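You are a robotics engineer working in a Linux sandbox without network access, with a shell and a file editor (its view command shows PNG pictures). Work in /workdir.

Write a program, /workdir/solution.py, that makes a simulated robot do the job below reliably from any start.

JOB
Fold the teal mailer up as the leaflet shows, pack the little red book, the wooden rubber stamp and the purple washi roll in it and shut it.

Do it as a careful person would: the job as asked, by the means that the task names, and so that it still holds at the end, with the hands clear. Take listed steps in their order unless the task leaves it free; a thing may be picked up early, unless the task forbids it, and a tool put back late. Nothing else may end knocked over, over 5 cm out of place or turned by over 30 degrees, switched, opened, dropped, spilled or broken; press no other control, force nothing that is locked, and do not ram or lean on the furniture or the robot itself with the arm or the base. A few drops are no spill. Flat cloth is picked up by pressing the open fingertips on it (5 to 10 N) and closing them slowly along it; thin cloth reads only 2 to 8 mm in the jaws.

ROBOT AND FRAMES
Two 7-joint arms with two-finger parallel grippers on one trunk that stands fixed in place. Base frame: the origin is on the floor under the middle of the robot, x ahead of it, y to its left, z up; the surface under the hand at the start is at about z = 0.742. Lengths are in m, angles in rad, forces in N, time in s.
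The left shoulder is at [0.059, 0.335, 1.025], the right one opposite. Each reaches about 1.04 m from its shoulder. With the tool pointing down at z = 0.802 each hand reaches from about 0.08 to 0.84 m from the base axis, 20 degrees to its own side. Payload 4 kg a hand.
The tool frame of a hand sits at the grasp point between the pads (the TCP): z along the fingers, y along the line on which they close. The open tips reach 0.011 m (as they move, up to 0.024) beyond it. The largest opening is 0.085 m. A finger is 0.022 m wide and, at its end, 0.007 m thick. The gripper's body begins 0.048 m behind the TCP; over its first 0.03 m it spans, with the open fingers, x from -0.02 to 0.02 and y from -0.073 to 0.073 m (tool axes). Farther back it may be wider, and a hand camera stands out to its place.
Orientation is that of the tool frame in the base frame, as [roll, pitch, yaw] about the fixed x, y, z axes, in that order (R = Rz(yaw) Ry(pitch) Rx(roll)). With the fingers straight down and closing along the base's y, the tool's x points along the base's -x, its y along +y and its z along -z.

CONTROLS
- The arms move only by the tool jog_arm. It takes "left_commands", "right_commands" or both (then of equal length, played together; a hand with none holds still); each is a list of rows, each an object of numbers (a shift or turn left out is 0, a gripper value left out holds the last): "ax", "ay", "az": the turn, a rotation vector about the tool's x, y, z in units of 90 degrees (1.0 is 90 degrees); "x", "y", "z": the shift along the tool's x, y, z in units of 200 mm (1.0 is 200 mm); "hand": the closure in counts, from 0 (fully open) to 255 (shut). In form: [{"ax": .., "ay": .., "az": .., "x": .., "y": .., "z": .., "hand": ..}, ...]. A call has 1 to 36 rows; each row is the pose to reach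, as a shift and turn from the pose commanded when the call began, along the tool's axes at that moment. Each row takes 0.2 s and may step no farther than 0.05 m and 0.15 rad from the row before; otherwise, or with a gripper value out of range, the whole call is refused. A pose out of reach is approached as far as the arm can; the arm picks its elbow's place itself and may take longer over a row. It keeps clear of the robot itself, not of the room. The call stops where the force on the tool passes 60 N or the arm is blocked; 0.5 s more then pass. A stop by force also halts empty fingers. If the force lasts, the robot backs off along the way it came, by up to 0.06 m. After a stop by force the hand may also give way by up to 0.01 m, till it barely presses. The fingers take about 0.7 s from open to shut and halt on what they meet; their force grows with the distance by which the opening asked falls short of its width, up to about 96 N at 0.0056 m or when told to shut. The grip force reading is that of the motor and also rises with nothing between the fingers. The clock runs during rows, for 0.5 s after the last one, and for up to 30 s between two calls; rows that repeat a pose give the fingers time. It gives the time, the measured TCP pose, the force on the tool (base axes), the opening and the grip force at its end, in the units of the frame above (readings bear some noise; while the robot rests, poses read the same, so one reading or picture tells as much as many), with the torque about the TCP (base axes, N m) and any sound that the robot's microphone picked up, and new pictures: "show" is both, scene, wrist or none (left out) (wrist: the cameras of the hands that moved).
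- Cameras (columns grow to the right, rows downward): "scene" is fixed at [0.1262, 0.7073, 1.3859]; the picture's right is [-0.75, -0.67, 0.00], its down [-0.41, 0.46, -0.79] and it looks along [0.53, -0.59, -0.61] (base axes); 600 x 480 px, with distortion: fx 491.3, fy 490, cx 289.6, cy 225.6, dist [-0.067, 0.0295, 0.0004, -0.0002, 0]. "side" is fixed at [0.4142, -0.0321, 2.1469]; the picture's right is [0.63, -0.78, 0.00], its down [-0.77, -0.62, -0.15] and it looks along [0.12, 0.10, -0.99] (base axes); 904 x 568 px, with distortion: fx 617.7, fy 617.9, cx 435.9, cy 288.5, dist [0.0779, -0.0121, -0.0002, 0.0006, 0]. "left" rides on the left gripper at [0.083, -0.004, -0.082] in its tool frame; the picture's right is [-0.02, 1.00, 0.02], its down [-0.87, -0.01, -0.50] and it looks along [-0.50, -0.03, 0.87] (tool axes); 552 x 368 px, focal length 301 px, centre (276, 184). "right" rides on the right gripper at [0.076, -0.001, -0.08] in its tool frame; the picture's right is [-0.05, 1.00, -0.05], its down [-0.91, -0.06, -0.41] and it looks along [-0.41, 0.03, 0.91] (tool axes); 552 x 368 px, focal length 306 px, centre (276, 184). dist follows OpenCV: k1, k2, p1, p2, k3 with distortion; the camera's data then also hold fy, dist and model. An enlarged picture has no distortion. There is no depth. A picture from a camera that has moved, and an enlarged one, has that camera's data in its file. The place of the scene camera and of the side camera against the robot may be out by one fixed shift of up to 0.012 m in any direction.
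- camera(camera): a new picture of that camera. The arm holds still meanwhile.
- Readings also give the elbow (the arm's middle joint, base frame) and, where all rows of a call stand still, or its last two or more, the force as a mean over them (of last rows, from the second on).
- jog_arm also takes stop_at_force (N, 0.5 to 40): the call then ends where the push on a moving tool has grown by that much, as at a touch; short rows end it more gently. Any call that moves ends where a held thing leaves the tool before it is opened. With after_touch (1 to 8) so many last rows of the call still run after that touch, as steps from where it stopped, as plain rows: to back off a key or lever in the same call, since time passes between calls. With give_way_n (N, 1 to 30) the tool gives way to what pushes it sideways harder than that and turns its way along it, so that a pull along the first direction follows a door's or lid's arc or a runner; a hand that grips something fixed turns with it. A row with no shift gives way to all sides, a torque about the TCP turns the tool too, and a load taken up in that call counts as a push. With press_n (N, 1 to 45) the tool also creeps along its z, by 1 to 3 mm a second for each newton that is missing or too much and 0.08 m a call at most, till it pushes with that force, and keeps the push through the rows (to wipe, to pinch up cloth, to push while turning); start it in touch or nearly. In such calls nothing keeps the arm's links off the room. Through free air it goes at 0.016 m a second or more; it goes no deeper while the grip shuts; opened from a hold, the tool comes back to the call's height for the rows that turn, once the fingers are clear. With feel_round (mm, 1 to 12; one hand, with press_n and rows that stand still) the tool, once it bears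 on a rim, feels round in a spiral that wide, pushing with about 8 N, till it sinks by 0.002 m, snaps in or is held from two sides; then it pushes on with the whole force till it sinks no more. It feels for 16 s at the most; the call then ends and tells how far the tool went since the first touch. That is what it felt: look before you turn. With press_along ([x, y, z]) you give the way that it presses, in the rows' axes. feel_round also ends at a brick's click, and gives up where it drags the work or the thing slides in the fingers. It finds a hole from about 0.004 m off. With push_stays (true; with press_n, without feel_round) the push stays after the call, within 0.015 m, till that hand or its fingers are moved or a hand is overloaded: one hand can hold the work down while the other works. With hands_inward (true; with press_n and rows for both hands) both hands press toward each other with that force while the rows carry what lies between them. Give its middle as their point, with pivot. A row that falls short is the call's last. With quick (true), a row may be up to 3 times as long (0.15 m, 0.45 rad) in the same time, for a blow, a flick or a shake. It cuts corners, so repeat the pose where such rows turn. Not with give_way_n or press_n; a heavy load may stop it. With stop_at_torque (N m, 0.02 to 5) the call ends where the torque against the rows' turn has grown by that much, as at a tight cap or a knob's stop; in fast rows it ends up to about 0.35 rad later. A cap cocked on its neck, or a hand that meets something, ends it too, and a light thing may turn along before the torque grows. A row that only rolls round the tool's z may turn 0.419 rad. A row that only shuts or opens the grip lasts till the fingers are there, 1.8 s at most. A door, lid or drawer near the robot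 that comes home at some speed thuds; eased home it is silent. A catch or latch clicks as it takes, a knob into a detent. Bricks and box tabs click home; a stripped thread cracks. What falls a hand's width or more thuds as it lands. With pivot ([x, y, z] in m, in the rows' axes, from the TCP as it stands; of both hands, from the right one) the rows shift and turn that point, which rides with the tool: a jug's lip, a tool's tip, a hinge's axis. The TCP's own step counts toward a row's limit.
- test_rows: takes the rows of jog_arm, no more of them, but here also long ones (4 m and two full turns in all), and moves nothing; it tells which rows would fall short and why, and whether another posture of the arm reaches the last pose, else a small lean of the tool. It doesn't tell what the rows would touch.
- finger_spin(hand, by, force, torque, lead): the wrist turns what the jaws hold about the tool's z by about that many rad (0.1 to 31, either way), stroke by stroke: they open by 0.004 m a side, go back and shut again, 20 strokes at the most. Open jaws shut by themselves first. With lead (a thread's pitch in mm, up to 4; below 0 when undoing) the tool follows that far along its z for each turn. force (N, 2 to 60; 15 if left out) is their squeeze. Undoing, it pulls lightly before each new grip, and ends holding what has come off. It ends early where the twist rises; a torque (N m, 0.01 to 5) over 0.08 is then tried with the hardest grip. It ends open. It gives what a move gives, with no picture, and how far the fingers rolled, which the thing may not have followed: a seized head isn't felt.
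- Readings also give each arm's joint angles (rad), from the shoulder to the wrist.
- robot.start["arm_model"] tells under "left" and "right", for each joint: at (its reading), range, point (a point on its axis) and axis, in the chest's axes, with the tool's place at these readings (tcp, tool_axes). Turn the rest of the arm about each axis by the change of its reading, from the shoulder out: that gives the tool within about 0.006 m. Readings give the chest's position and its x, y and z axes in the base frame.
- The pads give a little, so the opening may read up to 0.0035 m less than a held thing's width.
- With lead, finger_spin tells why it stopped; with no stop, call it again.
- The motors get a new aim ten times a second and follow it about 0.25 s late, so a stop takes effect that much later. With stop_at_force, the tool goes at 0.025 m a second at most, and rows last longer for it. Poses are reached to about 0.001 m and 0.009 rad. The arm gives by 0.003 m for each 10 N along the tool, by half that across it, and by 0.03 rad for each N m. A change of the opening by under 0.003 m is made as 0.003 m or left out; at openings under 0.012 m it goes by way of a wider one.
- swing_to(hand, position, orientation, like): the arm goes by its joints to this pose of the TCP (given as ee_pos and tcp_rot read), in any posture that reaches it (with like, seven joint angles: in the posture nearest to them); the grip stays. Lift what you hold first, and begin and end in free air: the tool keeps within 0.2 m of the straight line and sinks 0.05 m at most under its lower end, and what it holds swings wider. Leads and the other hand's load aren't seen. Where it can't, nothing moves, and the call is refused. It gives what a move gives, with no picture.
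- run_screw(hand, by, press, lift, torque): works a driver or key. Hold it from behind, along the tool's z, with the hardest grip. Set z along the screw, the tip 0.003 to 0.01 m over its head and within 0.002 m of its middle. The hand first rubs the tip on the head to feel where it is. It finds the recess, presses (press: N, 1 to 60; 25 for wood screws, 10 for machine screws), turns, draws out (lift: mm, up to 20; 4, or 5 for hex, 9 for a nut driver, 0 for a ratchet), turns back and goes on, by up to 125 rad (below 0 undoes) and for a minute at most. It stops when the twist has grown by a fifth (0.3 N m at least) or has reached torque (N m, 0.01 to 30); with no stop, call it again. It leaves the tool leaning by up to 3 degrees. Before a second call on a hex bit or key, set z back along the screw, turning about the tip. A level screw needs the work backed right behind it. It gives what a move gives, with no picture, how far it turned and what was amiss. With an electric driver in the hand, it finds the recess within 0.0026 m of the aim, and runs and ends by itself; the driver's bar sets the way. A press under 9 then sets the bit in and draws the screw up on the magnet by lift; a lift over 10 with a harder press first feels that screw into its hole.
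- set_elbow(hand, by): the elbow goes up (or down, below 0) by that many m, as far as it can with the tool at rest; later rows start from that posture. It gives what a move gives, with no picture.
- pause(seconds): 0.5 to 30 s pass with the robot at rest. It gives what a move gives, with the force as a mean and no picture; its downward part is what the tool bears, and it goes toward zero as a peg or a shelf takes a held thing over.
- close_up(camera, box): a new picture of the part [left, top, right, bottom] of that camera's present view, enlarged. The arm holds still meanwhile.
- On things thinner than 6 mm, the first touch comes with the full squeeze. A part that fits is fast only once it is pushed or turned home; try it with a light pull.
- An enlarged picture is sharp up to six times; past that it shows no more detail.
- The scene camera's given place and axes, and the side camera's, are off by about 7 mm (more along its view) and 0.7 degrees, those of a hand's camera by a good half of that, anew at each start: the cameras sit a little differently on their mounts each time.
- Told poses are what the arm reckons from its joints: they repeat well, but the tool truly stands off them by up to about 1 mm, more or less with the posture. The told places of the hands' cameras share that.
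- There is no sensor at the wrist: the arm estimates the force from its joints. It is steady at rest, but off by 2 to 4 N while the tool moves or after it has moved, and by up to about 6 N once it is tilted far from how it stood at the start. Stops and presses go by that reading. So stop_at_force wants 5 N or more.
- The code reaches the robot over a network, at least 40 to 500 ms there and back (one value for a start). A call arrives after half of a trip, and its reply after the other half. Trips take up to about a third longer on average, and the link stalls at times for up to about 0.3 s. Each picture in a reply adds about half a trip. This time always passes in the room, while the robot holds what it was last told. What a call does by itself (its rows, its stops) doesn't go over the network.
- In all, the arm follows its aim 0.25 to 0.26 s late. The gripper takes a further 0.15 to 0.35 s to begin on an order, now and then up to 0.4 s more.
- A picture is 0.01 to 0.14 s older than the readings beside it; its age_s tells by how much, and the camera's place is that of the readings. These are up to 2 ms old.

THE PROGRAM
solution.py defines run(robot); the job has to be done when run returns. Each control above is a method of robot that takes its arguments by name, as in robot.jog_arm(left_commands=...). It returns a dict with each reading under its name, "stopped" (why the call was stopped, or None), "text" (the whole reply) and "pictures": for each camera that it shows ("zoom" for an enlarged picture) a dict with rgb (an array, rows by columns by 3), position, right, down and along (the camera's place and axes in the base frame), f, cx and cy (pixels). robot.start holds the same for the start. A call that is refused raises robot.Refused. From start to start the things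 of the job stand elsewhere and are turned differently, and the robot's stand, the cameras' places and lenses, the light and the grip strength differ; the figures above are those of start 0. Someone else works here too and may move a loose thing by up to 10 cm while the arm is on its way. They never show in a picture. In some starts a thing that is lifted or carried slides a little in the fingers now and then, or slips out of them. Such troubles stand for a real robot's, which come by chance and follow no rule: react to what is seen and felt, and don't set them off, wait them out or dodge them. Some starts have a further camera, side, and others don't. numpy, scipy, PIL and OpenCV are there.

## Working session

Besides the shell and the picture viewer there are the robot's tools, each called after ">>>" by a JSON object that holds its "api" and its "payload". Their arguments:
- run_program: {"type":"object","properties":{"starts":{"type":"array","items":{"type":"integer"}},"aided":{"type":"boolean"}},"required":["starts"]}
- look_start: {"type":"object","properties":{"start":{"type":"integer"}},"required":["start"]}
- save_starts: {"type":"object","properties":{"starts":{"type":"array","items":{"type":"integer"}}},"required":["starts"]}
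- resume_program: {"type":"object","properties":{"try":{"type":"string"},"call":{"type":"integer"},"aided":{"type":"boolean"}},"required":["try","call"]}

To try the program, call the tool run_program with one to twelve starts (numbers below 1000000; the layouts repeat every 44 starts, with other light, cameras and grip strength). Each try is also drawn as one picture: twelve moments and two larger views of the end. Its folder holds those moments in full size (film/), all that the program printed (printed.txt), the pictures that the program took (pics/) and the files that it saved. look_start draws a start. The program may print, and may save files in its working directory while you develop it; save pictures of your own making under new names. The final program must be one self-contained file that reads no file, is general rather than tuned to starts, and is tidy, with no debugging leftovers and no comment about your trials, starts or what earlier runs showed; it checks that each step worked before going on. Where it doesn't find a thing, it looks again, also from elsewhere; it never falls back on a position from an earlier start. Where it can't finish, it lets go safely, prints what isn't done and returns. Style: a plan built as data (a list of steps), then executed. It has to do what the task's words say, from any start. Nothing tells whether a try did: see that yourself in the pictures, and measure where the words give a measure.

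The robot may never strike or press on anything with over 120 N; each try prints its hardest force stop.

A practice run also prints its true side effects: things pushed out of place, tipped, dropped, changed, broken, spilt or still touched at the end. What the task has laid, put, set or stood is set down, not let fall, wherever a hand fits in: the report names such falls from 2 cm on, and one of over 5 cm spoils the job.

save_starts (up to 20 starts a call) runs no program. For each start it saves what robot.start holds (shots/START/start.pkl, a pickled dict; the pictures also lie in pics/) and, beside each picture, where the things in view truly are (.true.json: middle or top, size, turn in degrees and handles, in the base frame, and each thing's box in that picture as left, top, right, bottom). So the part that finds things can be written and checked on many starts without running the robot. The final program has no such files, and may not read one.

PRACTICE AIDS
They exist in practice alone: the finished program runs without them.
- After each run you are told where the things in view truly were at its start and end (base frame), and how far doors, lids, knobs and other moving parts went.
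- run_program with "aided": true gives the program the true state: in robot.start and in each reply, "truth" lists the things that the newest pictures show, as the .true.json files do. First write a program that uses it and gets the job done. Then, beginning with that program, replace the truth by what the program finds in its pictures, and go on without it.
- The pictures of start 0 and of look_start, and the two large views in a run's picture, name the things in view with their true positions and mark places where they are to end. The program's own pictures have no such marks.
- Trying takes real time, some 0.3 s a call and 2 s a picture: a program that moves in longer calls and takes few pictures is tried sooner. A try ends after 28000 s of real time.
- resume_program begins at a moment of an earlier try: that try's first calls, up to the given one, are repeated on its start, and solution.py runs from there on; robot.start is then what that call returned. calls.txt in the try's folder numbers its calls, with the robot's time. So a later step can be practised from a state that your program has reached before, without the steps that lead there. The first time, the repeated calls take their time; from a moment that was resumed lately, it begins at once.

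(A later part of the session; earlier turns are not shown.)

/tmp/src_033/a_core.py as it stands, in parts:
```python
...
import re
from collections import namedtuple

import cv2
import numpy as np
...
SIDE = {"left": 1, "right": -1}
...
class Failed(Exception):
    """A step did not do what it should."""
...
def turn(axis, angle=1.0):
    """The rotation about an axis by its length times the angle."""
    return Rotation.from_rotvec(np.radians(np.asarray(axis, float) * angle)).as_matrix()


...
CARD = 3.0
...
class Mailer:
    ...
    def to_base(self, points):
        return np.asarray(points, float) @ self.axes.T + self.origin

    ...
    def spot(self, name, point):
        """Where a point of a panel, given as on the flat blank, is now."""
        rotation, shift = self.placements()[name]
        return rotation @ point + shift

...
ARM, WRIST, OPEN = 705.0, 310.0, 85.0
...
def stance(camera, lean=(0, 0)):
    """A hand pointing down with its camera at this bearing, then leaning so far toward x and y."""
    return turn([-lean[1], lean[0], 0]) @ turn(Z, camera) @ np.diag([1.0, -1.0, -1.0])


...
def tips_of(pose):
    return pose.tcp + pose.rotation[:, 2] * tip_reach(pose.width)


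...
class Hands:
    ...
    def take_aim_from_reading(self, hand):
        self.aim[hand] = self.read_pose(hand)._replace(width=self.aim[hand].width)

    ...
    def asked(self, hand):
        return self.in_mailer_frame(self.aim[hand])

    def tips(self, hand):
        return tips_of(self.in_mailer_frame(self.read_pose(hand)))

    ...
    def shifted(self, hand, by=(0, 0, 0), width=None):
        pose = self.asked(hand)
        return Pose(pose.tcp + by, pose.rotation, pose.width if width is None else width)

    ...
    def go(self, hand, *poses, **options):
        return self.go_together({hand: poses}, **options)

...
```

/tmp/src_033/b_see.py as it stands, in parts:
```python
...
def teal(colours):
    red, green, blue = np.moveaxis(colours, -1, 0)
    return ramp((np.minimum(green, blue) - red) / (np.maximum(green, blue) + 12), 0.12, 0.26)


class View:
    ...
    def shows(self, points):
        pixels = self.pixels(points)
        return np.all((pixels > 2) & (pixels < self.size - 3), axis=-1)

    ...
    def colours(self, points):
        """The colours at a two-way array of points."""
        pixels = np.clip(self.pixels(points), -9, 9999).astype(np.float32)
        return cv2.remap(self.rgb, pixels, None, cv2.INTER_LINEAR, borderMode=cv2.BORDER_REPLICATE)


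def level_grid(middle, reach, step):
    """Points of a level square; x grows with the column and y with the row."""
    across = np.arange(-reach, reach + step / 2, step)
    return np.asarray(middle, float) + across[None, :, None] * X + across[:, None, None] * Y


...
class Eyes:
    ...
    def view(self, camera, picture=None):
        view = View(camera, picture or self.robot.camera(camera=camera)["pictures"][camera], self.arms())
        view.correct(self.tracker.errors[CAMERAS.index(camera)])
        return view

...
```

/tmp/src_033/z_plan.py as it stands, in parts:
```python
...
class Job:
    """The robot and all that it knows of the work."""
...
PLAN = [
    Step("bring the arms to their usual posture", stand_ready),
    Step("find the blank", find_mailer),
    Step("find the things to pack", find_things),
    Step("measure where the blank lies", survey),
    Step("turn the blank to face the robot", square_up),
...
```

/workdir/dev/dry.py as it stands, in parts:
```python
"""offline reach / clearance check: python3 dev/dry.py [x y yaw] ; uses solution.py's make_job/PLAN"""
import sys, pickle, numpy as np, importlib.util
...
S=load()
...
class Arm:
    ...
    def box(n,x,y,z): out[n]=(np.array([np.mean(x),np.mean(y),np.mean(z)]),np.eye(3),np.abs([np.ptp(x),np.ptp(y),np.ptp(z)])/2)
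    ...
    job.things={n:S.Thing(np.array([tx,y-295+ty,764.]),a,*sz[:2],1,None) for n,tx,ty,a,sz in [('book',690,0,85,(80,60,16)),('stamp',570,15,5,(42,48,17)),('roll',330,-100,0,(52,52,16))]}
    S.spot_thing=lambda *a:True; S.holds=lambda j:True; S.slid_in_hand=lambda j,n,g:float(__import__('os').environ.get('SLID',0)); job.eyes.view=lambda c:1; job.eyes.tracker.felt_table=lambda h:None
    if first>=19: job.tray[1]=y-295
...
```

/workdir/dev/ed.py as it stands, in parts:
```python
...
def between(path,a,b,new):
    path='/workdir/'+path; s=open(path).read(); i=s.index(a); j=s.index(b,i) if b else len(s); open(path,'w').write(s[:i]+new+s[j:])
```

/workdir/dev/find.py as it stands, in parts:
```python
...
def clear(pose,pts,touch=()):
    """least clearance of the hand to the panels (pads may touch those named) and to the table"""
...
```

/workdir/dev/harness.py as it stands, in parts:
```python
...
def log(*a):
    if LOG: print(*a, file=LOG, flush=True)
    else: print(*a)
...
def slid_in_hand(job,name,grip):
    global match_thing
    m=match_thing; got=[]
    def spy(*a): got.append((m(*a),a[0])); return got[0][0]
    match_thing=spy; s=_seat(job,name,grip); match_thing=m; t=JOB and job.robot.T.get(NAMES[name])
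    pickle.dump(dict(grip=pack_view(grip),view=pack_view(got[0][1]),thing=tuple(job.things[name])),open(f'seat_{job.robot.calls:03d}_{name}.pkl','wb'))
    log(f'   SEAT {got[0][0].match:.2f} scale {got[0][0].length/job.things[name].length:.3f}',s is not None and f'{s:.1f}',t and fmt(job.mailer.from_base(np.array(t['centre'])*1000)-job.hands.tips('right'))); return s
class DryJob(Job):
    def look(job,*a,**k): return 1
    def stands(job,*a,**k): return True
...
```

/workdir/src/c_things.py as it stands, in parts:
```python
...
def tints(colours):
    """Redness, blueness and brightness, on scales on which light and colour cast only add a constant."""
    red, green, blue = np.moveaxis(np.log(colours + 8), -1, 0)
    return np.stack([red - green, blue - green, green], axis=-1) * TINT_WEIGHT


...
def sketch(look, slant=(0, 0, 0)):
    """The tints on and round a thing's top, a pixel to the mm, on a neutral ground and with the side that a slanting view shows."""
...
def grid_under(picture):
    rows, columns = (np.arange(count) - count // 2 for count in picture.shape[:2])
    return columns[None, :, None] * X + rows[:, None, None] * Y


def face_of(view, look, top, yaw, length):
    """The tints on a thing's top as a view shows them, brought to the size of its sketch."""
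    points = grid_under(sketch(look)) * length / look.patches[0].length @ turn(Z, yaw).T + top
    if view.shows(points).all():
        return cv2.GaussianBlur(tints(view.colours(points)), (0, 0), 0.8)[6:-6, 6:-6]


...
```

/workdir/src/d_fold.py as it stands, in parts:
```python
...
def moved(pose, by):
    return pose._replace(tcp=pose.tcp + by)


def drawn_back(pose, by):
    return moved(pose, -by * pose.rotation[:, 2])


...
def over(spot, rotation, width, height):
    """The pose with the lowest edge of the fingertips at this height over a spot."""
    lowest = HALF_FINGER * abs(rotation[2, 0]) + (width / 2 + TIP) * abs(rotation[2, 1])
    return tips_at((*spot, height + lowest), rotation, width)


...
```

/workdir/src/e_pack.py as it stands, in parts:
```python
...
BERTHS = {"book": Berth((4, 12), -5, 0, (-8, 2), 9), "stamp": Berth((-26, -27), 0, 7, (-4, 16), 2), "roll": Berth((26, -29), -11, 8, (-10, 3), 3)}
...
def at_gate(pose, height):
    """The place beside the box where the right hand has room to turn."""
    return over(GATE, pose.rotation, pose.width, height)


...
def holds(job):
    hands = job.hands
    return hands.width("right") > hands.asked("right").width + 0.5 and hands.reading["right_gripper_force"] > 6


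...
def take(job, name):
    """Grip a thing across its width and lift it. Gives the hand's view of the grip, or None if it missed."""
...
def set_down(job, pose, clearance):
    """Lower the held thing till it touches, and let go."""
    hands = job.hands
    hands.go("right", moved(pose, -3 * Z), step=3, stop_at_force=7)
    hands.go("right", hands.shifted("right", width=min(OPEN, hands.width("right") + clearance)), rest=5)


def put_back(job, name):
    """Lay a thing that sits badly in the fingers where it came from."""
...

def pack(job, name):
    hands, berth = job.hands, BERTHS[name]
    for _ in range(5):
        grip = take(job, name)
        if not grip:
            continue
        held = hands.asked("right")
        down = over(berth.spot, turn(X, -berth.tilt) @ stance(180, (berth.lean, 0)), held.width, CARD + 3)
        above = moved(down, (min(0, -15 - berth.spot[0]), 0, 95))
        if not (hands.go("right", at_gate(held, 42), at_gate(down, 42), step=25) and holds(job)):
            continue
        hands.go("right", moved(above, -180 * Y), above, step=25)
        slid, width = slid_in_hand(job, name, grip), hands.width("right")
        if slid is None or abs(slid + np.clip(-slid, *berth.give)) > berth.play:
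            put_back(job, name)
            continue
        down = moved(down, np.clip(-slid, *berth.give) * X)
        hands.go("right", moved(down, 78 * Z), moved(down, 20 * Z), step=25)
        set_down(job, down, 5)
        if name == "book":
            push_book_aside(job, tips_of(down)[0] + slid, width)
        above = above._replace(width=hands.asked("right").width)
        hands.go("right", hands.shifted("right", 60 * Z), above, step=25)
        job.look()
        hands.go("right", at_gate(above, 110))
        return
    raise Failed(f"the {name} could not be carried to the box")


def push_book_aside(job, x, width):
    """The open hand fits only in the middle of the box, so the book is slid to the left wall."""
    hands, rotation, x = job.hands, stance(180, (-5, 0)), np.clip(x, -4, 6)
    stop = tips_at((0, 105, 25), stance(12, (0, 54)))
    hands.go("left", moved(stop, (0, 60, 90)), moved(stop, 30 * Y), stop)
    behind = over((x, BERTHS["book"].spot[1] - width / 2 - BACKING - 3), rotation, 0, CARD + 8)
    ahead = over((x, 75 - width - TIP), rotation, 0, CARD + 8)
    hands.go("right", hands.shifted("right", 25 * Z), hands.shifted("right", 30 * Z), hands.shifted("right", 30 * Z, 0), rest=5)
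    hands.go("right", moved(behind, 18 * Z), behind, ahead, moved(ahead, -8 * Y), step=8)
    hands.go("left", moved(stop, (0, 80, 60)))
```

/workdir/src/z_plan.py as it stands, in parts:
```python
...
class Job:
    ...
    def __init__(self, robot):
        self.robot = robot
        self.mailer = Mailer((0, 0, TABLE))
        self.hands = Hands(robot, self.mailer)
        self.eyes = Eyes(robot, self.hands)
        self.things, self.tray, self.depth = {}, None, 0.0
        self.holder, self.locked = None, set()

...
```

```bash
cd /workdir && python3 - <<'E'
import sys; sys.path.insert(0,'dev'); from ed import *
sub('src/c_things.py','''    points = grid_under(sketch(look)) * length / look.patches[0].length @ turn(Z, yaw).T + top
    if view.shows(points).all():
        return cv2.GaussianBlur(tints(view.colours(points)), (0, 0), 0.8)[6:-6, 6:-6]
''','''    points = grid_under(sketch(look)[6:-6, 6:-6]) * length / look.patches[0].length @ turn(Z, yaw).T + top
    if view.shows(points).all():
        return cv2.GaussianBlur(tints(view.colours(points)), (0, 0), 0.8)
''')
between('src/e_pack.py','def pack(job, name):','def push_book_aside','''def box_is_fuller(job):
    """Look into the box from above. Tells whether more of its floor is covered than before."""
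    hands = job.hands
    above = over((-15, 0), stance(180), OPEN, 105)
    hands.go("right", above, rest=3)
    floor = job.mailer.to_base(level_grid((10, 0, 12), 74, 2)[:, 17:-17])
    before, job.covered = job.covered, 4 * np.sum(1 - teal(job.eyes.view("right").colours(floor)))
    hands.go("right", at_gate(above, 110))
    return job.covered > before + 500


def carry_in(job, name, grip):
    """Carry the held thing to its place in the box. Tells whether it got into the box."""
    hands, berth = job.hands, BERTHS[name]
    held, width = hands.asked("right"), hands.width("right")
    down = over(berth.spot, turn(X, -berth.tilt) @ stance(180, (berth.lean, 0)), held.width, CARD + 3)
    above = moved(down, (min(0, -15 - berth.spot[0]), 0, 95))
    if not (hands.go("right", at_gate(held, 42), at_gate(down, 42), step=25) and holds(job)):
        return False
    job.look()
    hands.go("right", moved(above, -180 * Y), above, step=25)
    if holds(job):
        slid = slid_in_hand(job, name, grip)
        if slid is None or abs(slid + np.clip(-slid, *berth.give)) > berth.play:
            put_back(job, name)
            return False
        down = moved(down, np.clip(-slid, *berth.give) * X)
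        hands.go("right", moved(down, 78 * Z), moved(down, 20 * Z), step=25)
        set_down(job, down, 5)
        if name == "book":
            push_book_aside(job, tips_of(down)[0] + slid, width)
        hands.go("right", hands.shifted("right", 75 * Z), step=25)
    return box_is_fuller(job)


def pack(job, name):
    for _ in range(5):
        grip = take(job, name)
        if grip and carry_in(job, name, grip):
            return
    raise Failed(f"the {name} could not be carried to the box")


''')
s=open('src/e_pack.py').read(); i=s.index('def push_book_aside'); pb=s[i:]; s=s[:i].rstrip('\n')+'\n'; s=s.replace('def box_is_fuller',pb+'\n\ndef box_is_fuller'); open('src/e_pack.py','w').write(s)
sub('src/z_plan.py','self.things, self.tray, self.depth = {}, None, 0.0','self.things, self.tray, self.covered = {}, None, 0.0')
open('src/z_plan.py','a').write('''

def let_go_safely(job, hand):
    """Set down whatever a hand carries, open its fingers and draw it clear."""
    hands = job.hands
    hands.take_aim_from_reading(hand)
    if hand == "right" and holds(job) and hands.width(hand) > 12:
        hands.go(hand, hands.shifted(hand, -hands.tips(hand)[2] * Z), step=5, stop_at_force=7)
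    opened = hands.shifted(hand, width=min(OPEN, hands.width(hand) + 10))
    hands.go(hand, opened, rest=5)
    hands.go(hand, drawn_back(opened, 80), moved(drawn_back(opened, 80), 60 * Z), step=5, stop_at_force=25)


def run(robot):
    job = Job(robot)
    for index, step in enumerate(PLAN):
        try:
            step.action(job, *step.arguments)
        except (Failed, robot.Refused) as trouble:
            print(f"Could not {step.what}: {trouble}.")
            print("Not done: " + "; ".join(left.what for left in PLAN[index:]) + ".")
            for hand in sorted(SIDE, key=lambda hand: hand == job.holder):
                with suppress(Failed, robot.Refused):
                    let_go_safely(job, hand)
            return
    print("The mailer is folded, packed and shut.")
''')
sub('src/a_core.py','from collections import namedtuple\n','from collections import namedtuple\nfrom contextlib import suppress\n')
sub('dev/dry.py',"S.holds=lambda j:True;","S.holds=lambda j:True; S.teal=lambda c:-job.covered-999;","job.eyes.view=lambda c:1","job.eyes.view=lambda c:__import__('types').SimpleNamespace(colours=lambda p:0)")
sub('dev/harness.py','class DryJob','''_fuller=box_is_fuller
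def box_is_fuller(job):
    r=_fuller(job); log(f'   COVERED {job.covered:.0f} {r}'); return r
class DryJob''')
E
dev/b2; for s in 0 4 -3; do SLID=$s OMP_NUM_THREADS=1 python3 dev/dry.py 470 240 20 21 23 | grep -v "floor:[01](pad-\?1@.)$"; done
```

```text
21 pack the book
  t=402.1 l n= 9 HANDS (27, 'pad1/knuckle1') left front ear:3(pad1@8) left outer:0(pad1@8)
   COVERED 4000 True
22 pack the stamp
   COVERED 20000 True
23 pack the washi roll
  t=454.3 r n= 5 LIMIT (0.19, 'rj4') short 0
  t=456.6 r n= 7 LIMIT (0.19, 'rj4') short 0
   COVERED 84000 True
time 476.6999999999999
21 pack the book
  t=401.9 l n= 9 HANDS (27, 'pad1/knuckle1') left front ear:3(pad1@8) left outer:0(pad1@8)
   COVERED 4000 True
22 pack the stamp
   COVERED 20000 True
23 pack the washi roll
  t=454.1 r n= 5 LIMIT (0.19, 'rj4') short 0
  t=456.4 r n= 7 LIMIT (0.19, 'rj4') short 0
   COVERED 84000 True
time 476.4999999999999
21 pack the book
  t=402.1 l n= 9 HANDS (27, 'pad1/knuckle1') left front ear:3(pad1@8) left outer:0(pad1@8)
   COVERED 4000 True
22 pack the stamp
   COVERED 20000 True
23 pack the washi roll
  t=454.3 r n= 5 LIMIT (0.19, 'rj4') short 0
  t=456.6 r n= 7 LIMIT (0.19, 'rj4') short 0
  t=471.0 r n= 6 floor:2(pad1@0)
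   COVERED 84000 True
time 476.6999999999999
```

```bash
cd /workdir && SIDE=1 dev/b2
```

```text
(no output)
```

>>> {"api": "run_program", "payload": {"starts": [1,2,3,4,6,7,9,12], "aided": true}}

```text
start 1: the program ran to its end; ended at 609 s after 369 calls; force stops 0; side effects: none; picture: runs/033_start1/film.png
truly, at the start (base frame, m): teal mailer middle [0.36, 0.229, 0.746], turned -94.0 degrees; little red book middle [0.622, -0.112, 0.758], turned -27.0 degrees; teal mailer inside top [0.364, 0.228, 0.747], turned -94.0 degrees; wooden rubber stamp middle [0.436, -0.136, 0.759], turned -70.0 degrees; purple washi roll middle [0.531, -0.139, 0.759], turned -78.0 degrees; order board middle [0.536, -0.122, 0.751], turned -84.0 degrees; teal mailer left back ear middle [0.462, 0.343, 0.746], turned to 0.0 degrees (shut 90.0, open 0.0); teal mailer left lid wing middle [0.557, 0.33, 0.746], turned to 0.0 degrees (shut 90.0, open 0.0); folded red t-shirt middle [0.655, -0.315, 0.774]; teal mailer back wall middle [0.456, 0.222, 0.746], turned to -0.0 degrees (shut 90.0, open 0.0); teal mailer left outer wall middle [0.369, 0.363, 0.746], turned to -0.0 degrees (shut 90.0, open 0.0); teal mailer lid middle [0.549, 0.216, 0.746], turned to -0.0 degrees (shut 90.0, open 0.0); folded red t-shirt middle [0.662, -0.309, 0.754]; teal mailer left wall top middle [0.372, 0.403, 0.746], turned to 0.0 degrees (shut 90.0, open 0.0); teal mailer left inner wall middle [0.374, 0.442, 0.746], turned to 0.0 degrees (shut 90.0, open 0.0); teal mailer tuck flap middle [0.639, 0.21, 0.746], turned to -0.0 degrees (shut 90.0, open 0.0)
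truly, at the end (base frame, m): teal mailer middle [0.498, 0.201, 0.746], turned -91.0 degrees; little red book middle [0.499, 0.247, 0.755], turned -2.0 degrees; teal mailer inside top [0.502, 0.201, 0.747], turned -91.0 degrees; wooden rubber stamp middle [0.466, 0.176, 0.756], turned -91.0 degrees; purple washi roll middle [0.518, 0.172, 0.756], turned -49.0 degrees; teal mailer left wall top middle [0.499, 0.297, 0.819], turned to 89.0 degrees (shut 90.0, open 0.0); teal mailer right wall top middle [0.496, 0.106, 0.819], turned to 87.4 degrees (shut 90.0, open 0.0); teal mailer left lid wing middle [0.501, 0.287, 0.789], turned to 93.2 degrees (shut 90.0, open 0.0); teal mailer lid middle [0.498, 0.201, 0.816], turned to 91.5 degrees (shut 90.0, open 0.0); teal mailer left front ear middle [0.466, 0.297, 0.781], turned to 89.5 degrees (shut 90.0, open 0.0); teal mailer right back ear middle [0.528, 0.106, 0.78], turned to 89.5 degrees (shut 90.0, open 0.0); teal mailer left inner wall middle [0.499, 0.293, 0.783], turned to 90.5 degrees (shut 90.0, open 0.0); teal mailer left outer wall middle [0.499, 0.3, 0.782], turned to 89.6 degrees (shut 90.0, open 0.0); teal mailer right outer wall middle [0.496, 0.103, 0.782], turned to 89.6 degrees (shut 90.0, open 0.0); teal mailer right lid wing middle [0.498, 0.116, 0.789], turned to 93.8 degrees (shut 90.0, open 0.0); teal mailer left back ear middle [0.531, 0.296, 0.78], turned to 89.5 degrees (shut 90.0, open 0.0)
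truly, parts that move: teal mailer left back ear turns from 90 (shut) to 0 (open) degrees: 0 at the start, -78.8 to 166.7 on the way, 89.5 at the end; teal mailer left lid wing turns from 90 (shut) to 0 (open) degrees: 0 at the start, 0 to 159.5 on the way, 93.2 at the end; teal mailer back wall turns from 90 (shut) to 0 (open) degrees: -0 at the start, -0 to 163.1 on the way, 90.8 at the end; teal mailer left outer wall turns from 90 (shut) to 0 (open) degrees: -0 at the start, -0 to 90.4 on the way, 89.6 at the end; teal mailer lid turns from 90 (shut) to 0 (open) degrees: -0 at the start, -26.3 to 91.5 on the way, 91.5 at the end; teal mailer left wall top turns from 90 (shut) to 0 (open) degrees: 0 at the start, 0 to 99.2 on the way, 89 at the end; teal mailer left inner wall turns from 90 (shut) to 0 (open) degrees: 0 at the start, 0 to 111.3 on the way, 90.5 at the end; teal mailer tuck flap turns from 90 (shut) to 0 (open) degrees: -0 at the start, -0.1 to 110.5 on the way, 88.1 at the end

start 2: the program ran to its end; ended at 739 s after 376 calls; force stops 0; side effects: none; picture: runs/033_start2/film.png
truly, at the start (base frame, m): teal mailer middle [0.419, 0.356, 0.742], turned -47.0 degrees; little red book middle [0.657, -0.078, 0.754], turned -87.0 degrees; teal mailer inside top [0.422, 0.359, 0.744], turned -47.0 degrees; wooden rubber stamp middle [0.58, -0.057, 0.755], turned -4.0 degrees; purple washi roll middle [0.468, -0.072, 0.755], turned 87.0 degrees; order board middle [0.568, -0.068, 0.747], turned -87.0 degrees; folded red t-shirt middle [0.663, -0.259, 0.77]; folded red t-shirt middle [0.668, -0.252, 0.75]; teal mailer back wall middle [0.489, 0.422, 0.742], turned to -0.0 degrees (shut 90.0, open 0.0); teal mailer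 lid middle [0.558, 0.485, 0.742], turned to -0.0 degrees (shut 90.0, open 0.0); teal mailer left back ear middle [0.405, 0.509, 0.742], turned to 0.0 degrees (shut 90.0, open 0.0); teal mailer left lid wing middle [0.48, 0.569, 0.742], turned to 0.0 degrees (shut 90.0, open 0.0); teal mailer left outer wall middle [0.327, 0.455, 0.742], turned to -0.0 degrees (shut 90.0, open 0.0); teal mailer right back ear middle [0.571, 0.331, 0.742], turned to 0.0 degrees (shut 90.0, open 0.0); teal mailer right lid wing middle [0.636, 0.401, 0.742], turned to 0.0 degrees (shut 90.0, open 0.0); teal mailer tuck flap middle [0.624, 0.547, 0.742], turned to -0.0 degrees (shut 90.0, open 0.0)
truly, at the end (base frame, m): teal mailer middle [0.505, 0.174, 0.742], turned -80.0 degrees; little red book middle [0.496, 0.224, 0.751], turned -171.0 degrees; wooden rubber stamp middle [0.479, 0.138, 0.752], turned 101.0 degrees; purple washi roll middle [0.534, 0.145, 0.752], turned 128.0 degrees; teal mailer tuck flap middle [0.437, 0.162, 0.874], turned to 44.5 degrees (shut 90.0, open 0.0); teal mailer left lid wing middle [0.485, 0.257, 0.825], turned to 93.1 degrees (shut 90.0, open 0.0); teal mailer left wall top middle [0.488, 0.268, 0.815], turned to 88.0 degrees (shut 90.0, open 0.0); teal mailer right wall top middle [0.522, 0.08, 0.815], turned to 87.3 degrees (shut 90.0, open 0.0); teal mailer right lid wing middle [0.515, 0.089, 0.825], turned to 93.1 degrees (shut 90.0, open 0.0); teal mailer lid middle [0.515, 0.176, 0.847], turned to 54.6 degrees (shut 90.0, open 0.0); teal mailer right back ear middle [0.553, 0.086, 0.777], turned to 89.5 degrees (shut 90.0, open 0.0); teal mailer right outer wall middle [0.522, 0.077, 0.779], turned to 89.6 degrees (shut 90.0, open 0.0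); order board middle [0.568, -0.068, 0.747], turned -87.0 degrees; teal mailer right inner wall middle [0.521, 0.084, 0.779], turned to 92.1 degrees (shut 90.0, open 0.0); teal mailer left front ear middle [0.457, 0.262, 0.777], turned to 89.5 degrees (shut 90.0, open 0.0); teal mailer left inner wall middle [0.489, 0.264, 0.779], turned to 91.4 degrees (shut 90.0, open 0.0)
truly, parts that move: teal mailer back wall turns from 90 (shut) to 0 (open) degrees: -0 at the start, -0 to 163.1 on the way, 91 at the end; teal mailer lid turns from 90 (shut) to 0 (open) degrees: -0 at the start, -26.3 to 87.7 on the way, 54.6 at the end; teal mailer left back ear turns from 90 (shut) to 0 (open) degrees: 0 at the start, -78.8 to 164.8 on the way, 89.5 at the end; teal mailer left lid wing turns from 90 (shut) to 0 (open) degrees: 0 at the start, 0 to 159.1 on the way, 93.1 at the end; teal mailer left outer wall turns from 90 (shut) to 0 (open) degrees: -0 at the start, -0 to 90.4 on the way, 89.6 at the end; teal mailer right back ear turns from 90 (shut) to 0 (open) degrees: 0 at the start, -78.8 to 163 on the way, 89.5 at the end; teal mailer right lid wing turns from 90 (shut) to 0 (open) degrees: 0 at the start, 0 to 159.1 on the way, 93.1 at the end; teal mailer tuck flap turns from 90 (shut) to 0 (open) degrees: -0 at the start, -0 to 100.5 on the way, 44.5 at the end

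start 3: the program ran to its end; ended at 764 s after 376 calls; force stops 0; side effects: none; picture: runs/033_start3/film.png
truly, at the start (base frame, m): teal mailer middle [0.447, 0.3, 0.739], turned -115.0 degrees; little red book middle [0.57, -0.097, 0.751], turned -175.0 degrees; teal mailer inside top [0.451, 0.298, 0.74], turned -115.0 degrees; wooden rubber stamp middle [0.481, -0.113, 0.752], turned 85.0 degrees; purple washi roll middle [0.397, -0.117, 0.752], turned 18.0 degrees; teal mailer back wall middle [0.534, 0.258, 0.739], turned to -0.0 degrees (shut 90.0, open 0.0); order board middle [0.491, -0.119, 0.744], turned -88.0 degrees; teal mailer front wall middle [0.361, 0.34, 0.739], turned to 0.0 degrees (shut 90.0, open 0.0); teal mailer right outer wall middle [0.389, 0.178, 0.739], turned to -0.0 degrees (shut 90.0, open 0.0); teal mailer left outer wall middle [0.505, 0.421, 0.739], turned to -0.0 degrees (shut 90.0, open 0.0); teal mailer right back ear middle [0.48, 0.149, 0.739], turned to 0.0 degrees (shut 90.0, open 0.0); teal mailer left back ear middle [0.584, 0.369, 0.739], turned to 0.0 degrees (shut 90.0, open 0.0); teal mailer right front ear middle [0.31, 0.23, 0.739], turned to -0.0 degrees (shut 90.0, open 0.0); teal mailer left front ear middle [0.414, 0.45, 0.739], turned to -0.0 degrees (shut 90.0, open 0.0); teal mailer right wall top middle [0.372, 0.142, 0.739], turned to 0.0 degrees (shut 90.0, open 0.0); teal mailer lid middle [0.618, 0.218, 0.739], turned to -0.0 degrees (shut 90.0, open 0.0)
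truly, at the end (base frame, m): teal mailer middle [0.495, 0.195, 0.739], turned -90.0 degrees; little red book middle [0.498, 0.239, 0.748], turned -1.0 degrees; teal mailer inside top [0.499, 0.195, 0.74], turned -90.0 degrees; wooden rubber stamp middle [0.467, 0.169, 0.749], turned 90.0 degrees; purple washi roll middle [0.517, 0.166, 0.749], turned 47.0 degrees; teal mailer left wall top middle [0.495, 0.291, 0.812], turned to 88.6 degrees (shut 90.0, open 0.0); teal mailer right wall top middle [0.494, 0.1, 0.812], turned to 89.7 degrees (shut 90.0, open 0.0); teal mailer left lid wing middle [0.497, 0.281, 0.782], turned to 93.1 degrees (shut 90.0, open 0.0); teal mailer lid middle [0.495, 0.195, 0.81], turned to 91.5 degrees (shut 90.0, open 0.0); teal mailer left front ear middle [0.462, 0.291, 0.774], turned to 89.5 degrees (shut 90.0, open 0.0); teal mailer right back ear middle [0.526, 0.1, 0.774], turned to 89.5 degrees (shut 90.0, open 0.0); teal mailer left inner wall middle [0.495, 0.287, 0.776], turned to 90.8 degrees (shut 90.0, open 0.0); teal mailer left outer wall middle [0.495, 0.294, 0.776], turned to 89.6 degrees (shut 90.0, open 0.0); teal mailer right outer wall middle [0.494, 0.097, 0.776], turned to 89.6 degrees (shut 90.0, open 0.0); teal mailer right lid wing middle [0.496, 0.11, 0.782], turned to 93.6 degrees (shut 90.0, open 0.0); teal mailer right inner wall middle [0.494, 0.104, 0.776], turned to 89.8 degrees (shut 90.0, open 0.0)
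truly, parts that move: teal mailer back wall turns from 90 (shut) to 0 (open) degrees: -0 at the start, -0 to 162.7 on the way, 90.8 at the end; teal mailer front wall turns from 90 (shut) to 0 (open) degrees: 0 at the start, 0 to 161.3 on the way, 89.4 at the end; teal mailer right outer wall turns from 90 (shut) to 0 (open) degrees: -0 at the start, -0 to 90.4 on the way, 89.6 at the end; teal mailer left outer wall turns from 90 (shut) to 0 (open) degrees: -0 at the start, -0 to 90.3 on the way, 89.6 at the end; teal mailer right back ear turns from 90 (shut) to 0 (open) degrees: 0 at the start, -78.8 to 161.3 on the way, 89.5 at the end; teal mailer left back ear turns from 90 (shut) to 0 (open) degrees: 0 at the start, -78.8 to 163.6 on the way, 89.5 at the end; teal mailer right front ear turns from 90 (shut) to 0 (open) degrees: -0 at the start, -78.1 to 171.8 on the way, 89.5 at the end; teal mailer left front ear turns from 90 (shut) to 0 (open) degrees: -0 at the start, -78.1 to 172 on the way, 89.5 at the end

start 4: the program ran to its end; ended at 685 s after 372 calls; force stops 0; side effects: none; picture: runs/033_start4/film.png
truly, at the start (base frame, m): teal mailer middle [0.499, 0.203, 0.739], turned -116.0 degrees; little red book middle [0.529, -0.239, 0.751], turned 22.0 degrees; teal mailer inside top [0.502, 0.201, 0.741], turned -116.0 degrees; wooden rubber stamp middle [0.439, -0.234, 0.752], turned 65.0 degrees; purple washi roll middle [0.37, -0.235, 0.751], turned -155.0 degrees; order board middle [0.454, -0.226, 0.745], turned -92.0 degrees; teal mailer back wall middle [0.585, 0.161, 0.739], turned to -0.0 degrees (shut 90.0, open 0.0); teal mailer front wall middle [0.413, 0.244, 0.739], turned to 0.0 degrees (shut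 90.0, open 0.0); teal mailer left outer wall middle [0.557, 0.324, 0.739], turned to -0.0 degrees (shut 90.0, open 0.0); teal mailer right outer wall middle [0.44, 0.081, 0.739], turned to -0.0 degrees (shut 90.0, open 0.0); teal mailer left back ear middle [0.636, 0.271, 0.739], turned to 0.0 degrees (shut 90.0, open 0.0); teal mailer left front ear middle [0.466, 0.353, 0.739], turned to -0.0 degrees (shut 90.0, open 0.0); teal mailer right back ear middle [0.531, 0.053, 0.739], turned to 0.0 degrees (shut 90.0, open 0.0); teal mailer right front ear middle [0.361, 0.134, 0.739], turned to -0.0 degrees (shut 90.0, open 0.0); teal mailer left wall top middle [0.574, 0.36, 0.739], turned to 0.0 degrees (shut 90.0, open 0.0); teal mailer right wall top middle [0.423, 0.045, 0.739], turned to 0.0 degrees (shut 90.0, open 0.0)
truly, at the end (base frame, m): teal mailer middle [0.504, 0.202, 0.739], turned -90.0 degrees; little red book middle [0.505, 0.248, 0.748], turned 179.0 degrees; teal mailer inside top [0.508, 0.202, 0.741], turned -90.0 degrees; wooden rubber stamp middle [0.472, 0.175, 0.749], turned 90.0 degrees; purple washi roll middle [0.526, 0.172, 0.748], turned -124.0 degrees; teal mailer left wall top middle [0.505, 0.298, 0.812], turned to 89.5 degrees (shut 90.0, open 0.0); teal mailer right wall top middle [0.504, 0.107, 0.812], turned to 86.2 degrees (shut 90.0, open 0.0); teal mailer left lid wing middle [0.507, 0.288, 0.783], turned to 92.3 degrees (shut 90.0, open 0.0); teal mailer lid middle [0.505, 0.202, 0.81], turned to 91.5 degrees (shut 90.0, open 0.0); teal mailer right back ear middle [0.536, 0.107, 0.774], turned to 89.5 degrees (shut 90.0, open 0.0); teal mailer left front ear middle [0.472, 0.298, 0.775], turned to 89.5 degrees (shut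 90.0, open 0.0); teal mailer left inner wall middle [0.505, 0.294, 0.776], turned to 90.0 degrees (shut 90.0, open 0.0); teal mailer left outer wall middle [0.505, 0.301, 0.776], turned to 89.6 degrees (shut 90.0, open 0.0); teal mailer right outer wall middle [0.504, 0.104, 0.776], turned to 89.6 degrees (shut 90.0, open 0.0); teal mailer right lid wing middle [0.506, 0.117, 0.783], turned to 93.9 degrees (shut 90.0, open 0.0); teal mailer right inner wall middle [0.504, 0.111, 0.777], turned to 93.3 degrees (shut 90.0, open 0.0)
truly, parts that move: teal mailer back wall turns from 90 (shut) to 0 (open) degrees: -0 at the start, -0 to 163.3 on the way, 90.8 at the end; teal mailer front wall turns from 90 (shut) to 0 (open) degrees: 0 at the start, 0 to 161.3 on the way, 89.4 at the end; teal mailer left outer wall turns from 90 (shut) to 0 (open) degrees: -0 at the start, -0 to 90.4 on the way, 89.6 at the end; teal mailer right outer wall turns from 90 (shut) to 0 (open) degrees: -0 at the start, -0 to 90.4 on the way, 89.6 at the end; teal mailer left back ear turns from 90 (shut) to 0 (open) degrees: 0 at the start, -78.8 to 165.1 on the way, 89.5 at the end; teal mailer left front ear turns from 90 (shut) to 0 (open) degrees: -0 at the start, -78.3 to 171.9 on the way, 89.5 at the end; teal mailer right back ear turns from 90 (shut) to 0 (open) degrees: 0 at the start, -78.8 to 162.6 on the way, 89.5 at the end; teal mailer right front ear turns from 90 (shut) to 0 (open) degrees: -0 at the start, -78.3 to 171.8 on the way, 89.5 at the end

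start 6: the program ran to its end; ended at 757 s after 368 calls; force stops 0; side effects: none; picture: runs/033_start6/film.png
truly, at the start (base frame, m): teal mailer middle [0.488, 0.225, 0.735], turned -90.0 degrees; little red book middle [0.645, -0.223, 0.747], turned 87.0 degrees; teal mailer inside top [0.492, 0.225, 0.736], turned -90.0 degrees; wooden rubber stamp middle [0.557, -0.21, 0.748], turned 165.0 degrees; purple washi roll middle [0.483, -0.219, 0.748], turned -2.0 degrees; order board middle [0.553, -0.229, 0.74], turned -94.0 degrees; teal mailer front wall middle [0.392, 0.226, 0.735], turned to -0.0 degrees (shut 90.0, open 0.0); teal mailer back wall middle [0.583, 0.225, 0.735], turned to -0.0 degrees (shut 90.0, open 0.0); teal mailer left outer wall middle [0.489, 0.36, 0.735], turned to -0.0 degrees (shut 90.0, open 0.0); teal mailer left front ear middle [0.394, 0.347, 0.735], turned to -0.0 degrees (shut 90.0, open 0.0); teal mailer left back ear middle [0.583, 0.346, 0.735], turned to 0.0 degrees (shut 90.0, open 0.0); teal mailer right inner wall middle [0.486, 0.011, 0.735], turned to 0.0 degrees (shut 90.0, open 0.0); teal mailer right outer wall middle [0.487, 0.09, 0.735], turned to -0.0 degrees (shut 90.0, open 0.0); teal mailer left wall top middle [0.489, 0.4, 0.735], turned to 0.0 degrees (shut 90.0, open 0.0); teal mailer right front ear middle [0.393, 0.105, 0.735], turned to -0.0 degrees (shut 90.0, open 0.0); teal mailer right back ear middle [0.581, 0.103, 0.735], turned to -0.0 degrees (shut 90.0, open 0.0)
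truly, at the end (base frame, m): teal mailer middle [0.498, 0.199, 0.735], turned -89.0 degrees; little red book middle [0.498, 0.248, 0.744], turned -1.0 degrees; wooden rubber stamp middle [0.464, 0.17, 0.745], turned -89.0 degrees; purple washi roll middle [0.517, 0.168, 0.745], turned 29.0 degrees; teal mailer left wall top middle [0.496, 0.294, 0.808], turned to 87.7 degrees (shut 90.0, open 0.0); teal mailer left lid wing middle [0.495, 0.284, 0.787], turned to 94.7 degrees (shut 90.0, open 0.0); teal mailer right wall top middle [0.5, 0.104, 0.808], turned to 86.9 degrees (shut 90.0, open 0.0); teal mailer lid middle [0.5, 0.199, 0.814], turned to 83.7 degrees (shut 90.0, open 0.0); teal mailer right back ear middle [0.533, 0.105, 0.77], turned to 89.5 degrees (shut 90.0, open 0.0); teal mailer left front ear middle [0.463, 0.293, 0.77], turned to 89.9 degrees (shut 90.0, open 0.0); teal mailer left inner wall middle [0.496, 0.29, 0.772], turned to 91.7 degrees (shut 90.0, open 0.0); teal mailer left outer wall middle [0.496, 0.298, 0.772], turned to 89.6 degrees (shut 90.0, open 0.0); teal mailer right lid wing middle [0.499, 0.114, 0.787], turned to 93.2 degrees (shut 90.0, open 0.0); teal mailer right outer wall middle [0.5, 0.101, 0.772], turned to 89.6 degrees (shut 90.0, open 0.0); teal mailer tuck flap middle [0.443, 0.198, 0.787], turned to 95.3 degrees (shut 90.0, open 0.0); teal mailer left back ear middle [0.529, 0.295, 0.77], turned to 89.7 degrees (shut 90.0, open 0.0)
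truly, parts that move: teal mailer front wall turns from 90 (shut) to 0 (open) degrees: -0 at the start, -0 to 161.6 on the way, 89.5 at the end; teal mailer back wall turns from 90 (shut) to 0 (open) degrees: -0 at the start, -0 to 163 on the way, 86.8 at the end; teal mailer left outer wall turns from 90 (shut) to 0 (open) degrees: -0 at the start, -0 to 90.4 on the way, 89.6 at the end; teal mailer left front ear turns from 90 (shut) to 0 (open) degrees: -0 at the start, -78.9 to 171 on the way, 89.9 at the end; teal mailer left back ear turns from 90 (shut) to 0 (open) degrees: 0 at the start, -78.8 to 166.1 on the way, 89.7 at the end; teal mailer right inner wall turns from 90 (shut) to 0 (open) degrees: 0 at the start, 0 to 107.9 on the way, 92.5 at the end; teal mailer right outer wall turns from 90 (shut) to 0 (open) degrees: -0 at the start, -0 to 90.3 on the way, 89.6 at the end; teal mailer left wall top turns from 90 (shut) to 0 (open) degrees: 0 at the start, 0 to 99.1 on the way, 87.7 at the end
EXC 30 the lid panel stands at 83 degrees

start 7: the program ran to its end; ended at 824 s after 391 calls; force stops 0; side effects: none; picture: runs/033_start7/film.png
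truly, at the start (base frame, m): teal mailer middle [0.412, 0.214, 0.746], turned -77.0 degrees; little red book middle [0.519, -0.209, 0.759], turned 142.0 degrees; teal mailer inside top [0.415, 0.214, 0.748], turned -77.0 degrees; wooden rubber stamp middle [0.43, -0.226, 0.759], turned 111.0 degrees; purple washi roll middle [0.345, -0.231, 0.759], turned -171.0 degrees; order board middle [0.439, -0.217, 0.752], turned -94.0 degrees; folded red t-shirt middle [0.573, -0.432, 0.775]; folded red t-shirt middle [0.577, -0.425, 0.755]; teal mailer right outer wall middle [0.442, 0.082, 0.746], turned to -0.0 degrees (shut 90.0, open 0.0); teal mailer back wall middle [0.505, 0.235, 0.746], turned to -0.0 degrees (shut 90.0, open 0.0); teal mailer front wall middle [0.319, 0.192, 0.746], turned to 0.0 degrees (shut 90.0, open 0.0); teal mailer right back ear middle [0.531, 0.117, 0.746], turned to 0.0 degrees (shut 90.0, open 0.0); teal mailer right front ear middle [0.348, 0.074, 0.746], turned to -0.0 degrees (shut 90.0, open 0.0); teal mailer right wall top middle [0.451, 0.043, 0.746], turned to 0.0 degrees (shut 90.0, open 0.0); teal mailer right inner wall middle [0.46, 0.005, 0.746], turned to 0.0 degrees (shut 90.0, open 0.0); teal mailer left outer wall middle [0.381, 0.345, 0.746], turned to -0.0 degrees (shut 90.0, open 0.0)
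truly, at the end (base frame, m): teal mailer middle [0.497, 0.203, 0.746], turned -89.0 degrees; little red book middle [0.501, 0.251, 0.756], turned 179.0 degrees; teal mailer inside top [0.501, 0.203, 0.748], turned -89.0 degrees; wooden rubber stamp middle [0.47, 0.177, 0.756], turned -89.0 degrees; purple washi roll middle [0.524, 0.174, 0.756], turned -139.0 degrees; teal mailer left wall top middle [0.496, 0.298, 0.819], turned to 88.5 degrees (shut 90.0, open 0.0); teal mailer right wall top middle [0.498, 0.108, 0.819], turned to 86.8 degrees (shut 90.0, open 0.0); teal mailer left lid wing middle [0.498, 0.288, 0.79], turned to 93.0 degrees (shut 90.0, open 0.0); teal mailer lid middle [0.497, 0.203, 0.817], turned to 91.5 degrees (shut 90.0, open 0.0); teal mailer left front ear middle [0.463, 0.297, 0.782], turned to 89.5 degrees (shut 90.0, open 0.0); teal mailer right back ear middle [0.53, 0.108, 0.781], turned to 89.5 degrees (shut 90.0, open 0.0); teal mailer left inner wall middle [0.496, 0.294, 0.783], turned to 90.9 degrees (shut 90.0, open 0.0); teal mailer left outer wall middle [0.496, 0.301, 0.783], turned to 89.6 degrees (shut 90.0, open 0.0); teal mailer right outer wall middle [0.498, 0.104, 0.783], turned to 89.6 degrees (shut 90.0, open 0.0); teal mailer left back ear middle [0.528, 0.298, 0.781], turned to 89.5 degrees (shut 90.0, open 0.0); teal mailer right lid wing middle [0.5, 0.118, 0.79], turned to 94.3 degrees (shut 90.0, open 0.0)
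truly, parts that move: teal mailer right outer wall turns from 90 (shut) to 0 (open) degrees: -0 at the start, -0 to 90.4 on the way, 89.6 at the end; teal mailer back wall turns from 90 (shut) to 0 (open) degrees: -0 at the start, -0 to 162.6 on the way, 90.8 at the end; teal mailer front wall turns from 90 (shut) to 0 (open) degrees: 0 at the start, 0 to 161.6 on the way, 89.4 at the end; teal mailer right back ear turns from 90 (shut) to 0 (open) degrees: 0 at the start, -78.3 to 165 on the way, 89.5 at the end; teal mailer right front ear turns from 90 (shut) to 0 (open) degrees: -0 at the start, -78.9 to 172 on the way, 89.5 at the end; teal mailer right wall top turns from 90 (shut) to 0 (open) degrees: 0 at the start, -0.2 to 98.9 on the way, 86.8 at the end; teal mailer right inner wall turns from 90 (shut) to 0 (open) degrees: 0 at the start, 0 to 108.1 on the way, 92.6 at the end; teal mailer left outer wall turns from 90 (shut) to 0 (open) degrees: -0 at the start, -0 to 90.4 on the way, 89.6 at the end

start 9: the program ran to its end; ended at 849 s after 385 calls; force stops 0; side effects: none; picture: runs/033_start9/film.png
truly, at the start (base frame, m): teal mailer middle [0.42, 0.274, 0.744], turned -61.0 degrees; little red book middle [0.546, -0.142, 0.756], turned -148.0 degrees; teal mailer inside top [0.423, 0.276, 0.745], turned -61.0 degrees; wooden rubber stamp middle [0.436, -0.144, 0.757], turned 117.0 degrees; purple washi roll middle [0.368, -0.183, 0.756], turned -52.0 degrees; order board middle [0.457, -0.151, 0.749], turned -85.0 degrees; folded red t-shirt middle [0.573, -0.362, 0.772]; folded red t-shirt middle [0.58, -0.356, 0.752]; teal mailer back wall middle [0.504, 0.32, 0.744], turned to -0.0 degrees (shut 90.0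, open 0.0); teal mailer right back ear middle [0.561, 0.213, 0.744], turned to 0.0 degrees (shut 90.0, open 0.0); teal mailer right outer wall middle [0.485, 0.156, 0.744], turned to -0.0 degrees (shut 90.0, open 0.0); teal mailer right wall top middle [0.504, 0.121, 0.744], turned to 0.0 degrees (shut 90.0, open 0.0); teal mailer front wall middle [0.337, 0.228, 0.744], turned to 0.0 degrees (shut 90.0, open 0.0); teal mailer lid middle [0.586, 0.365, 0.744], turned to -0.0 degrees (shut 90.0, open 0.0); teal mailer right front ear middle [0.396, 0.122, 0.744], turned to -0.0 degrees (shut 90.0, open 0.0); teal mailer right lid wing middle [0.641, 0.265, 0.744], turned to 0.0 degrees (shut 90.0, open 0.0)
truly, at the end (base frame, m): teal mailer middle [0.497, 0.206, 0.744], turned -90.0 degrees; little red book middle [0.498, 0.25, 0.753], turned 0.0 degrees; teal mailer inside top [0.501, 0.206, 0.745], turned -90.0 degrees; wooden rubber stamp middle [0.465, 0.179, 0.754], turned -90.0 degrees; purple washi roll middle [0.52, 0.177, 0.753], turned -22.0 degrees; teal mailer left wall top middle [0.497, 0.301, 0.817], turned to 90.1 degrees (shut 90.0, open 0.0); teal mailer right wall top middle [0.497, 0.111, 0.817], turned to 87.5 degrees (shut 90.0, open 0.0); teal mailer left lid wing middle [0.499, 0.291, 0.787], turned to 93.9 degrees (shut 90.0, open 0.0); teal mailer lid middle [0.498, 0.206, 0.815], turned to 91.5 degrees (shut 90.0, open 0.0); teal mailer left front ear middle [0.464, 0.301, 0.779], turned to 89.5 degrees (shut 90.0, open 0.0); teal mailer right back ear middle [0.529, 0.111, 0.779], turned to 89.5 degrees (shut 90.0, open 0.0); teal mailer left inner wall middle [0.497, 0.297, 0.781], turned to 89.3 degrees (shut 90.0, open 0.0); teal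 mailer left outer wall middle [0.497, 0.305, 0.781], turned to 89.6 degrees (shut 90.0, open 0.0); teal mailer right outer wall middle [0.497, 0.108, 0.781], turned to 89.6 degrees (shut 90.0, open 0.0); teal mailer right lid wing middle [0.499, 0.121, 0.787], turned to 94.5 degrees (shut 90.0, open 0.0); teal mailer left back ear middle [0.529, 0.301, 0.779], turned to 89.5 degrees (shut 90.0, open 0.0)
truly, parts that move: teal mailer back wall turns from 90 (shut) to 0 (open) degrees: -0 at the start, -0 to 163.3 on the way, 90.8 at the end; teal mailer right back ear turns from 90 (shut) to 0 (open) degrees: 0 at the start, -78.8 to 163.4 on the way, 89.5 at the end; teal mailer right outer wall turns from 90 (shut) to 0 (open) degrees: -0 at the start, -0 to 90.4 on the way, 89.6 at the end; teal mailer right wall top turns from 90 (shut) to 0 (open) degrees: 0 at the start, -0.4 to 99 on the way, 87.5 at the end; teal mailer front wall turns from 90 (shut) to 0 (open) degrees: 0 at the start, 0 to 161.3 on the way, 89.4 at the end; teal mailer lid turns from 90 (shut) to 0 (open) degrees: -0 at the start, -26.8 to 91.5 on the way, 91.5 at the end; teal mailer right front ear turns from 90 (shut) to 0 (open) degrees: -0 at the start, -78.3 to 172 on the way, 89.5 at the end; teal mailer right lid wing turns from 90 (shut) to 0 (open) degrees: 0 at the start, 0 to 160.8 on the way, 94.5 at the end

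start 12: the program ran to its end; ended at 74 s after 47 calls; force stops 0; side effects: mailer is still touched; picture: runs/033_start12/film.png
truly, at the start (base frame, m): teal mailer middle [0.499, 0.275, 0.742], turned -54.0 degrees; little red book middle [0.536, -0.2, 0.754], turned -96.0 degrees; teal mailer inside top [0.502, 0.277, 0.743], turned -54.0 degrees; wooden rubber stamp middle [0.47, -0.193, 0.755], turned 90.0 degrees; purple washi roll middle [0.409, -0.179, 0.754], turned -54.0 degrees; teal mailer front wall middle [0.422, 0.219, 0.742], turned to 0.0 degrees (shut 90.0, open 0.0); teal mailer right outer wall middle [0.579, 0.166, 0.742], turned to -0.0 degrees (shut 90.0, open 0.0); teal mailer right front ear middle [0.495, 0.121, 0.742], turned to -0.0 degrees (shut 90.0, open 0.0); teal mailer back wall middle [0.576, 0.331, 0.742], turned to -0.0 degrees (shut 90.0, open 0.0); teal mailer right wall top middle [0.602, 0.134, 0.742], turned to 0.0 degrees (shut 90.0, open 0.0); teal mailer right back ear middle [0.647, 0.233, 0.742], turned to 0.0 degrees (shut 90.0, open 0.0); teal mailer left front ear middle [0.351, 0.317, 0.742], turned to -0.0 degrees (shut 90.0, open 0.0); teal mailer left outer wall middle [0.419, 0.384, 0.742], turned to -0.0 degrees (shut 90.0, open 0.0); teal mailer right inner wall middle [0.625, 0.102, 0.742], turned to 0.0 degrees (shut 90.0, open 0.0); teal mailer left back ear middle [0.503, 0.428, 0.742], turned to 0.0 degrees (shut 90.0, open 0.0); order board middle [0.48, -0.196, 0.747], turned -97.0 degrees
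truly, at the end (base frame, m): teal mailer middle [0.434, 0.268, 0.742], turned -68.0 degrees; little red book middle [0.536, -0.2, 0.754], turned -96.0 degrees; teal mailer inside top [0.437, 0.27, 0.743], turned -68.0 degrees; wooden rubber stamp middle [0.47, -0.193, 0.755], turned 90.0 degrees; purple washi roll middle [0.409, -0.179, 0.754], turned -54.0 degrees; teal mailer front wall middle [0.345, 0.233, 0.742], turned to 0.1 degrees (shut 90.0, open 0.0); teal mailer back wall middle [0.522, 0.304, 0.742], turned to 0.0 degrees (shut 90.0, open 0.0); teal mailer right front ear middle [0.391, 0.121, 0.742], turned to 0.0 degrees (shut 90.0, open 0.0); teal mailer left back ear middle [0.476, 0.416, 0.742], turned to 0.1 degrees (shut 90.0, open 0.0); teal mailer left outer wall middle [0.383, 0.394, 0.742], turned to 0.0 degrees (shut 90.0, open 0.0); teal mailer left wall top middle [0.369, 0.431, 0.742], turned to 0.0 degrees (shut 90.0, open 0.0); teal mailer lid middle [0.61, 0.339, 0.742], turned to -0.0 degrees (shut 90.0, open 0.0); teal mailer left front ear middle [0.301, 0.346, 0.742], turned to -0.0 degrees (shut 90.0, open 0.0); teal mailer right back ear middle [0.566, 0.191, 0.742], turned to 0.0 degrees (shut 90.0, open 0.0); teal mailer right outer wall middle [0.484, 0.143, 0.742], turned to 0.0 degrees (shut 90.0, open 0.0); teal mailer left lid wing middle [0.567, 0.445, 0.742], turned to 0.0 degrees (shut 90.0, open 0.0)
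truly, parts that move: teal mailer front wall turns from 90 (shut) to 0 (open) degrees: 0 at the start, 0 to 0.1 on the way, 0.1 at the end; teal mailer right outer wall turns from 90 (shut) to 0 (open) degrees: -0 at the start, -0 to -0 on the way, 0 at the end; teal mailer right front ear turns from 90 (shut) to 0 (open) degrees: -0 at the start, -0 to -0 on the way, 0 at the end; teal mailer back wall turns from 90 (shut) to 0 (open) degrees: -0 at the start, -0 to -0 on the way, 0 at the end; teal mailer right wall top turns from 90 (shut) to 0 (open) degrees: 0 at the start, 0 to 0 on the way, 0 at the end; teal mailer right back ear turns from 90 (shut) to 0 (open) degrees: 0 at the start, 0 to 0 on the way, 0 at the end; teal mailer left front ear turns from 90 (shut) to 0 (open) degrees: -0 at the start, -0 to -0 on the way, -0 at the end; teal mailer left outer wall turns from 90 (shut) to 0 (open) degrees: -0 at the start, -0 to -0 on the way, 0 at the end
EXC 5 the front wall would not lift
```

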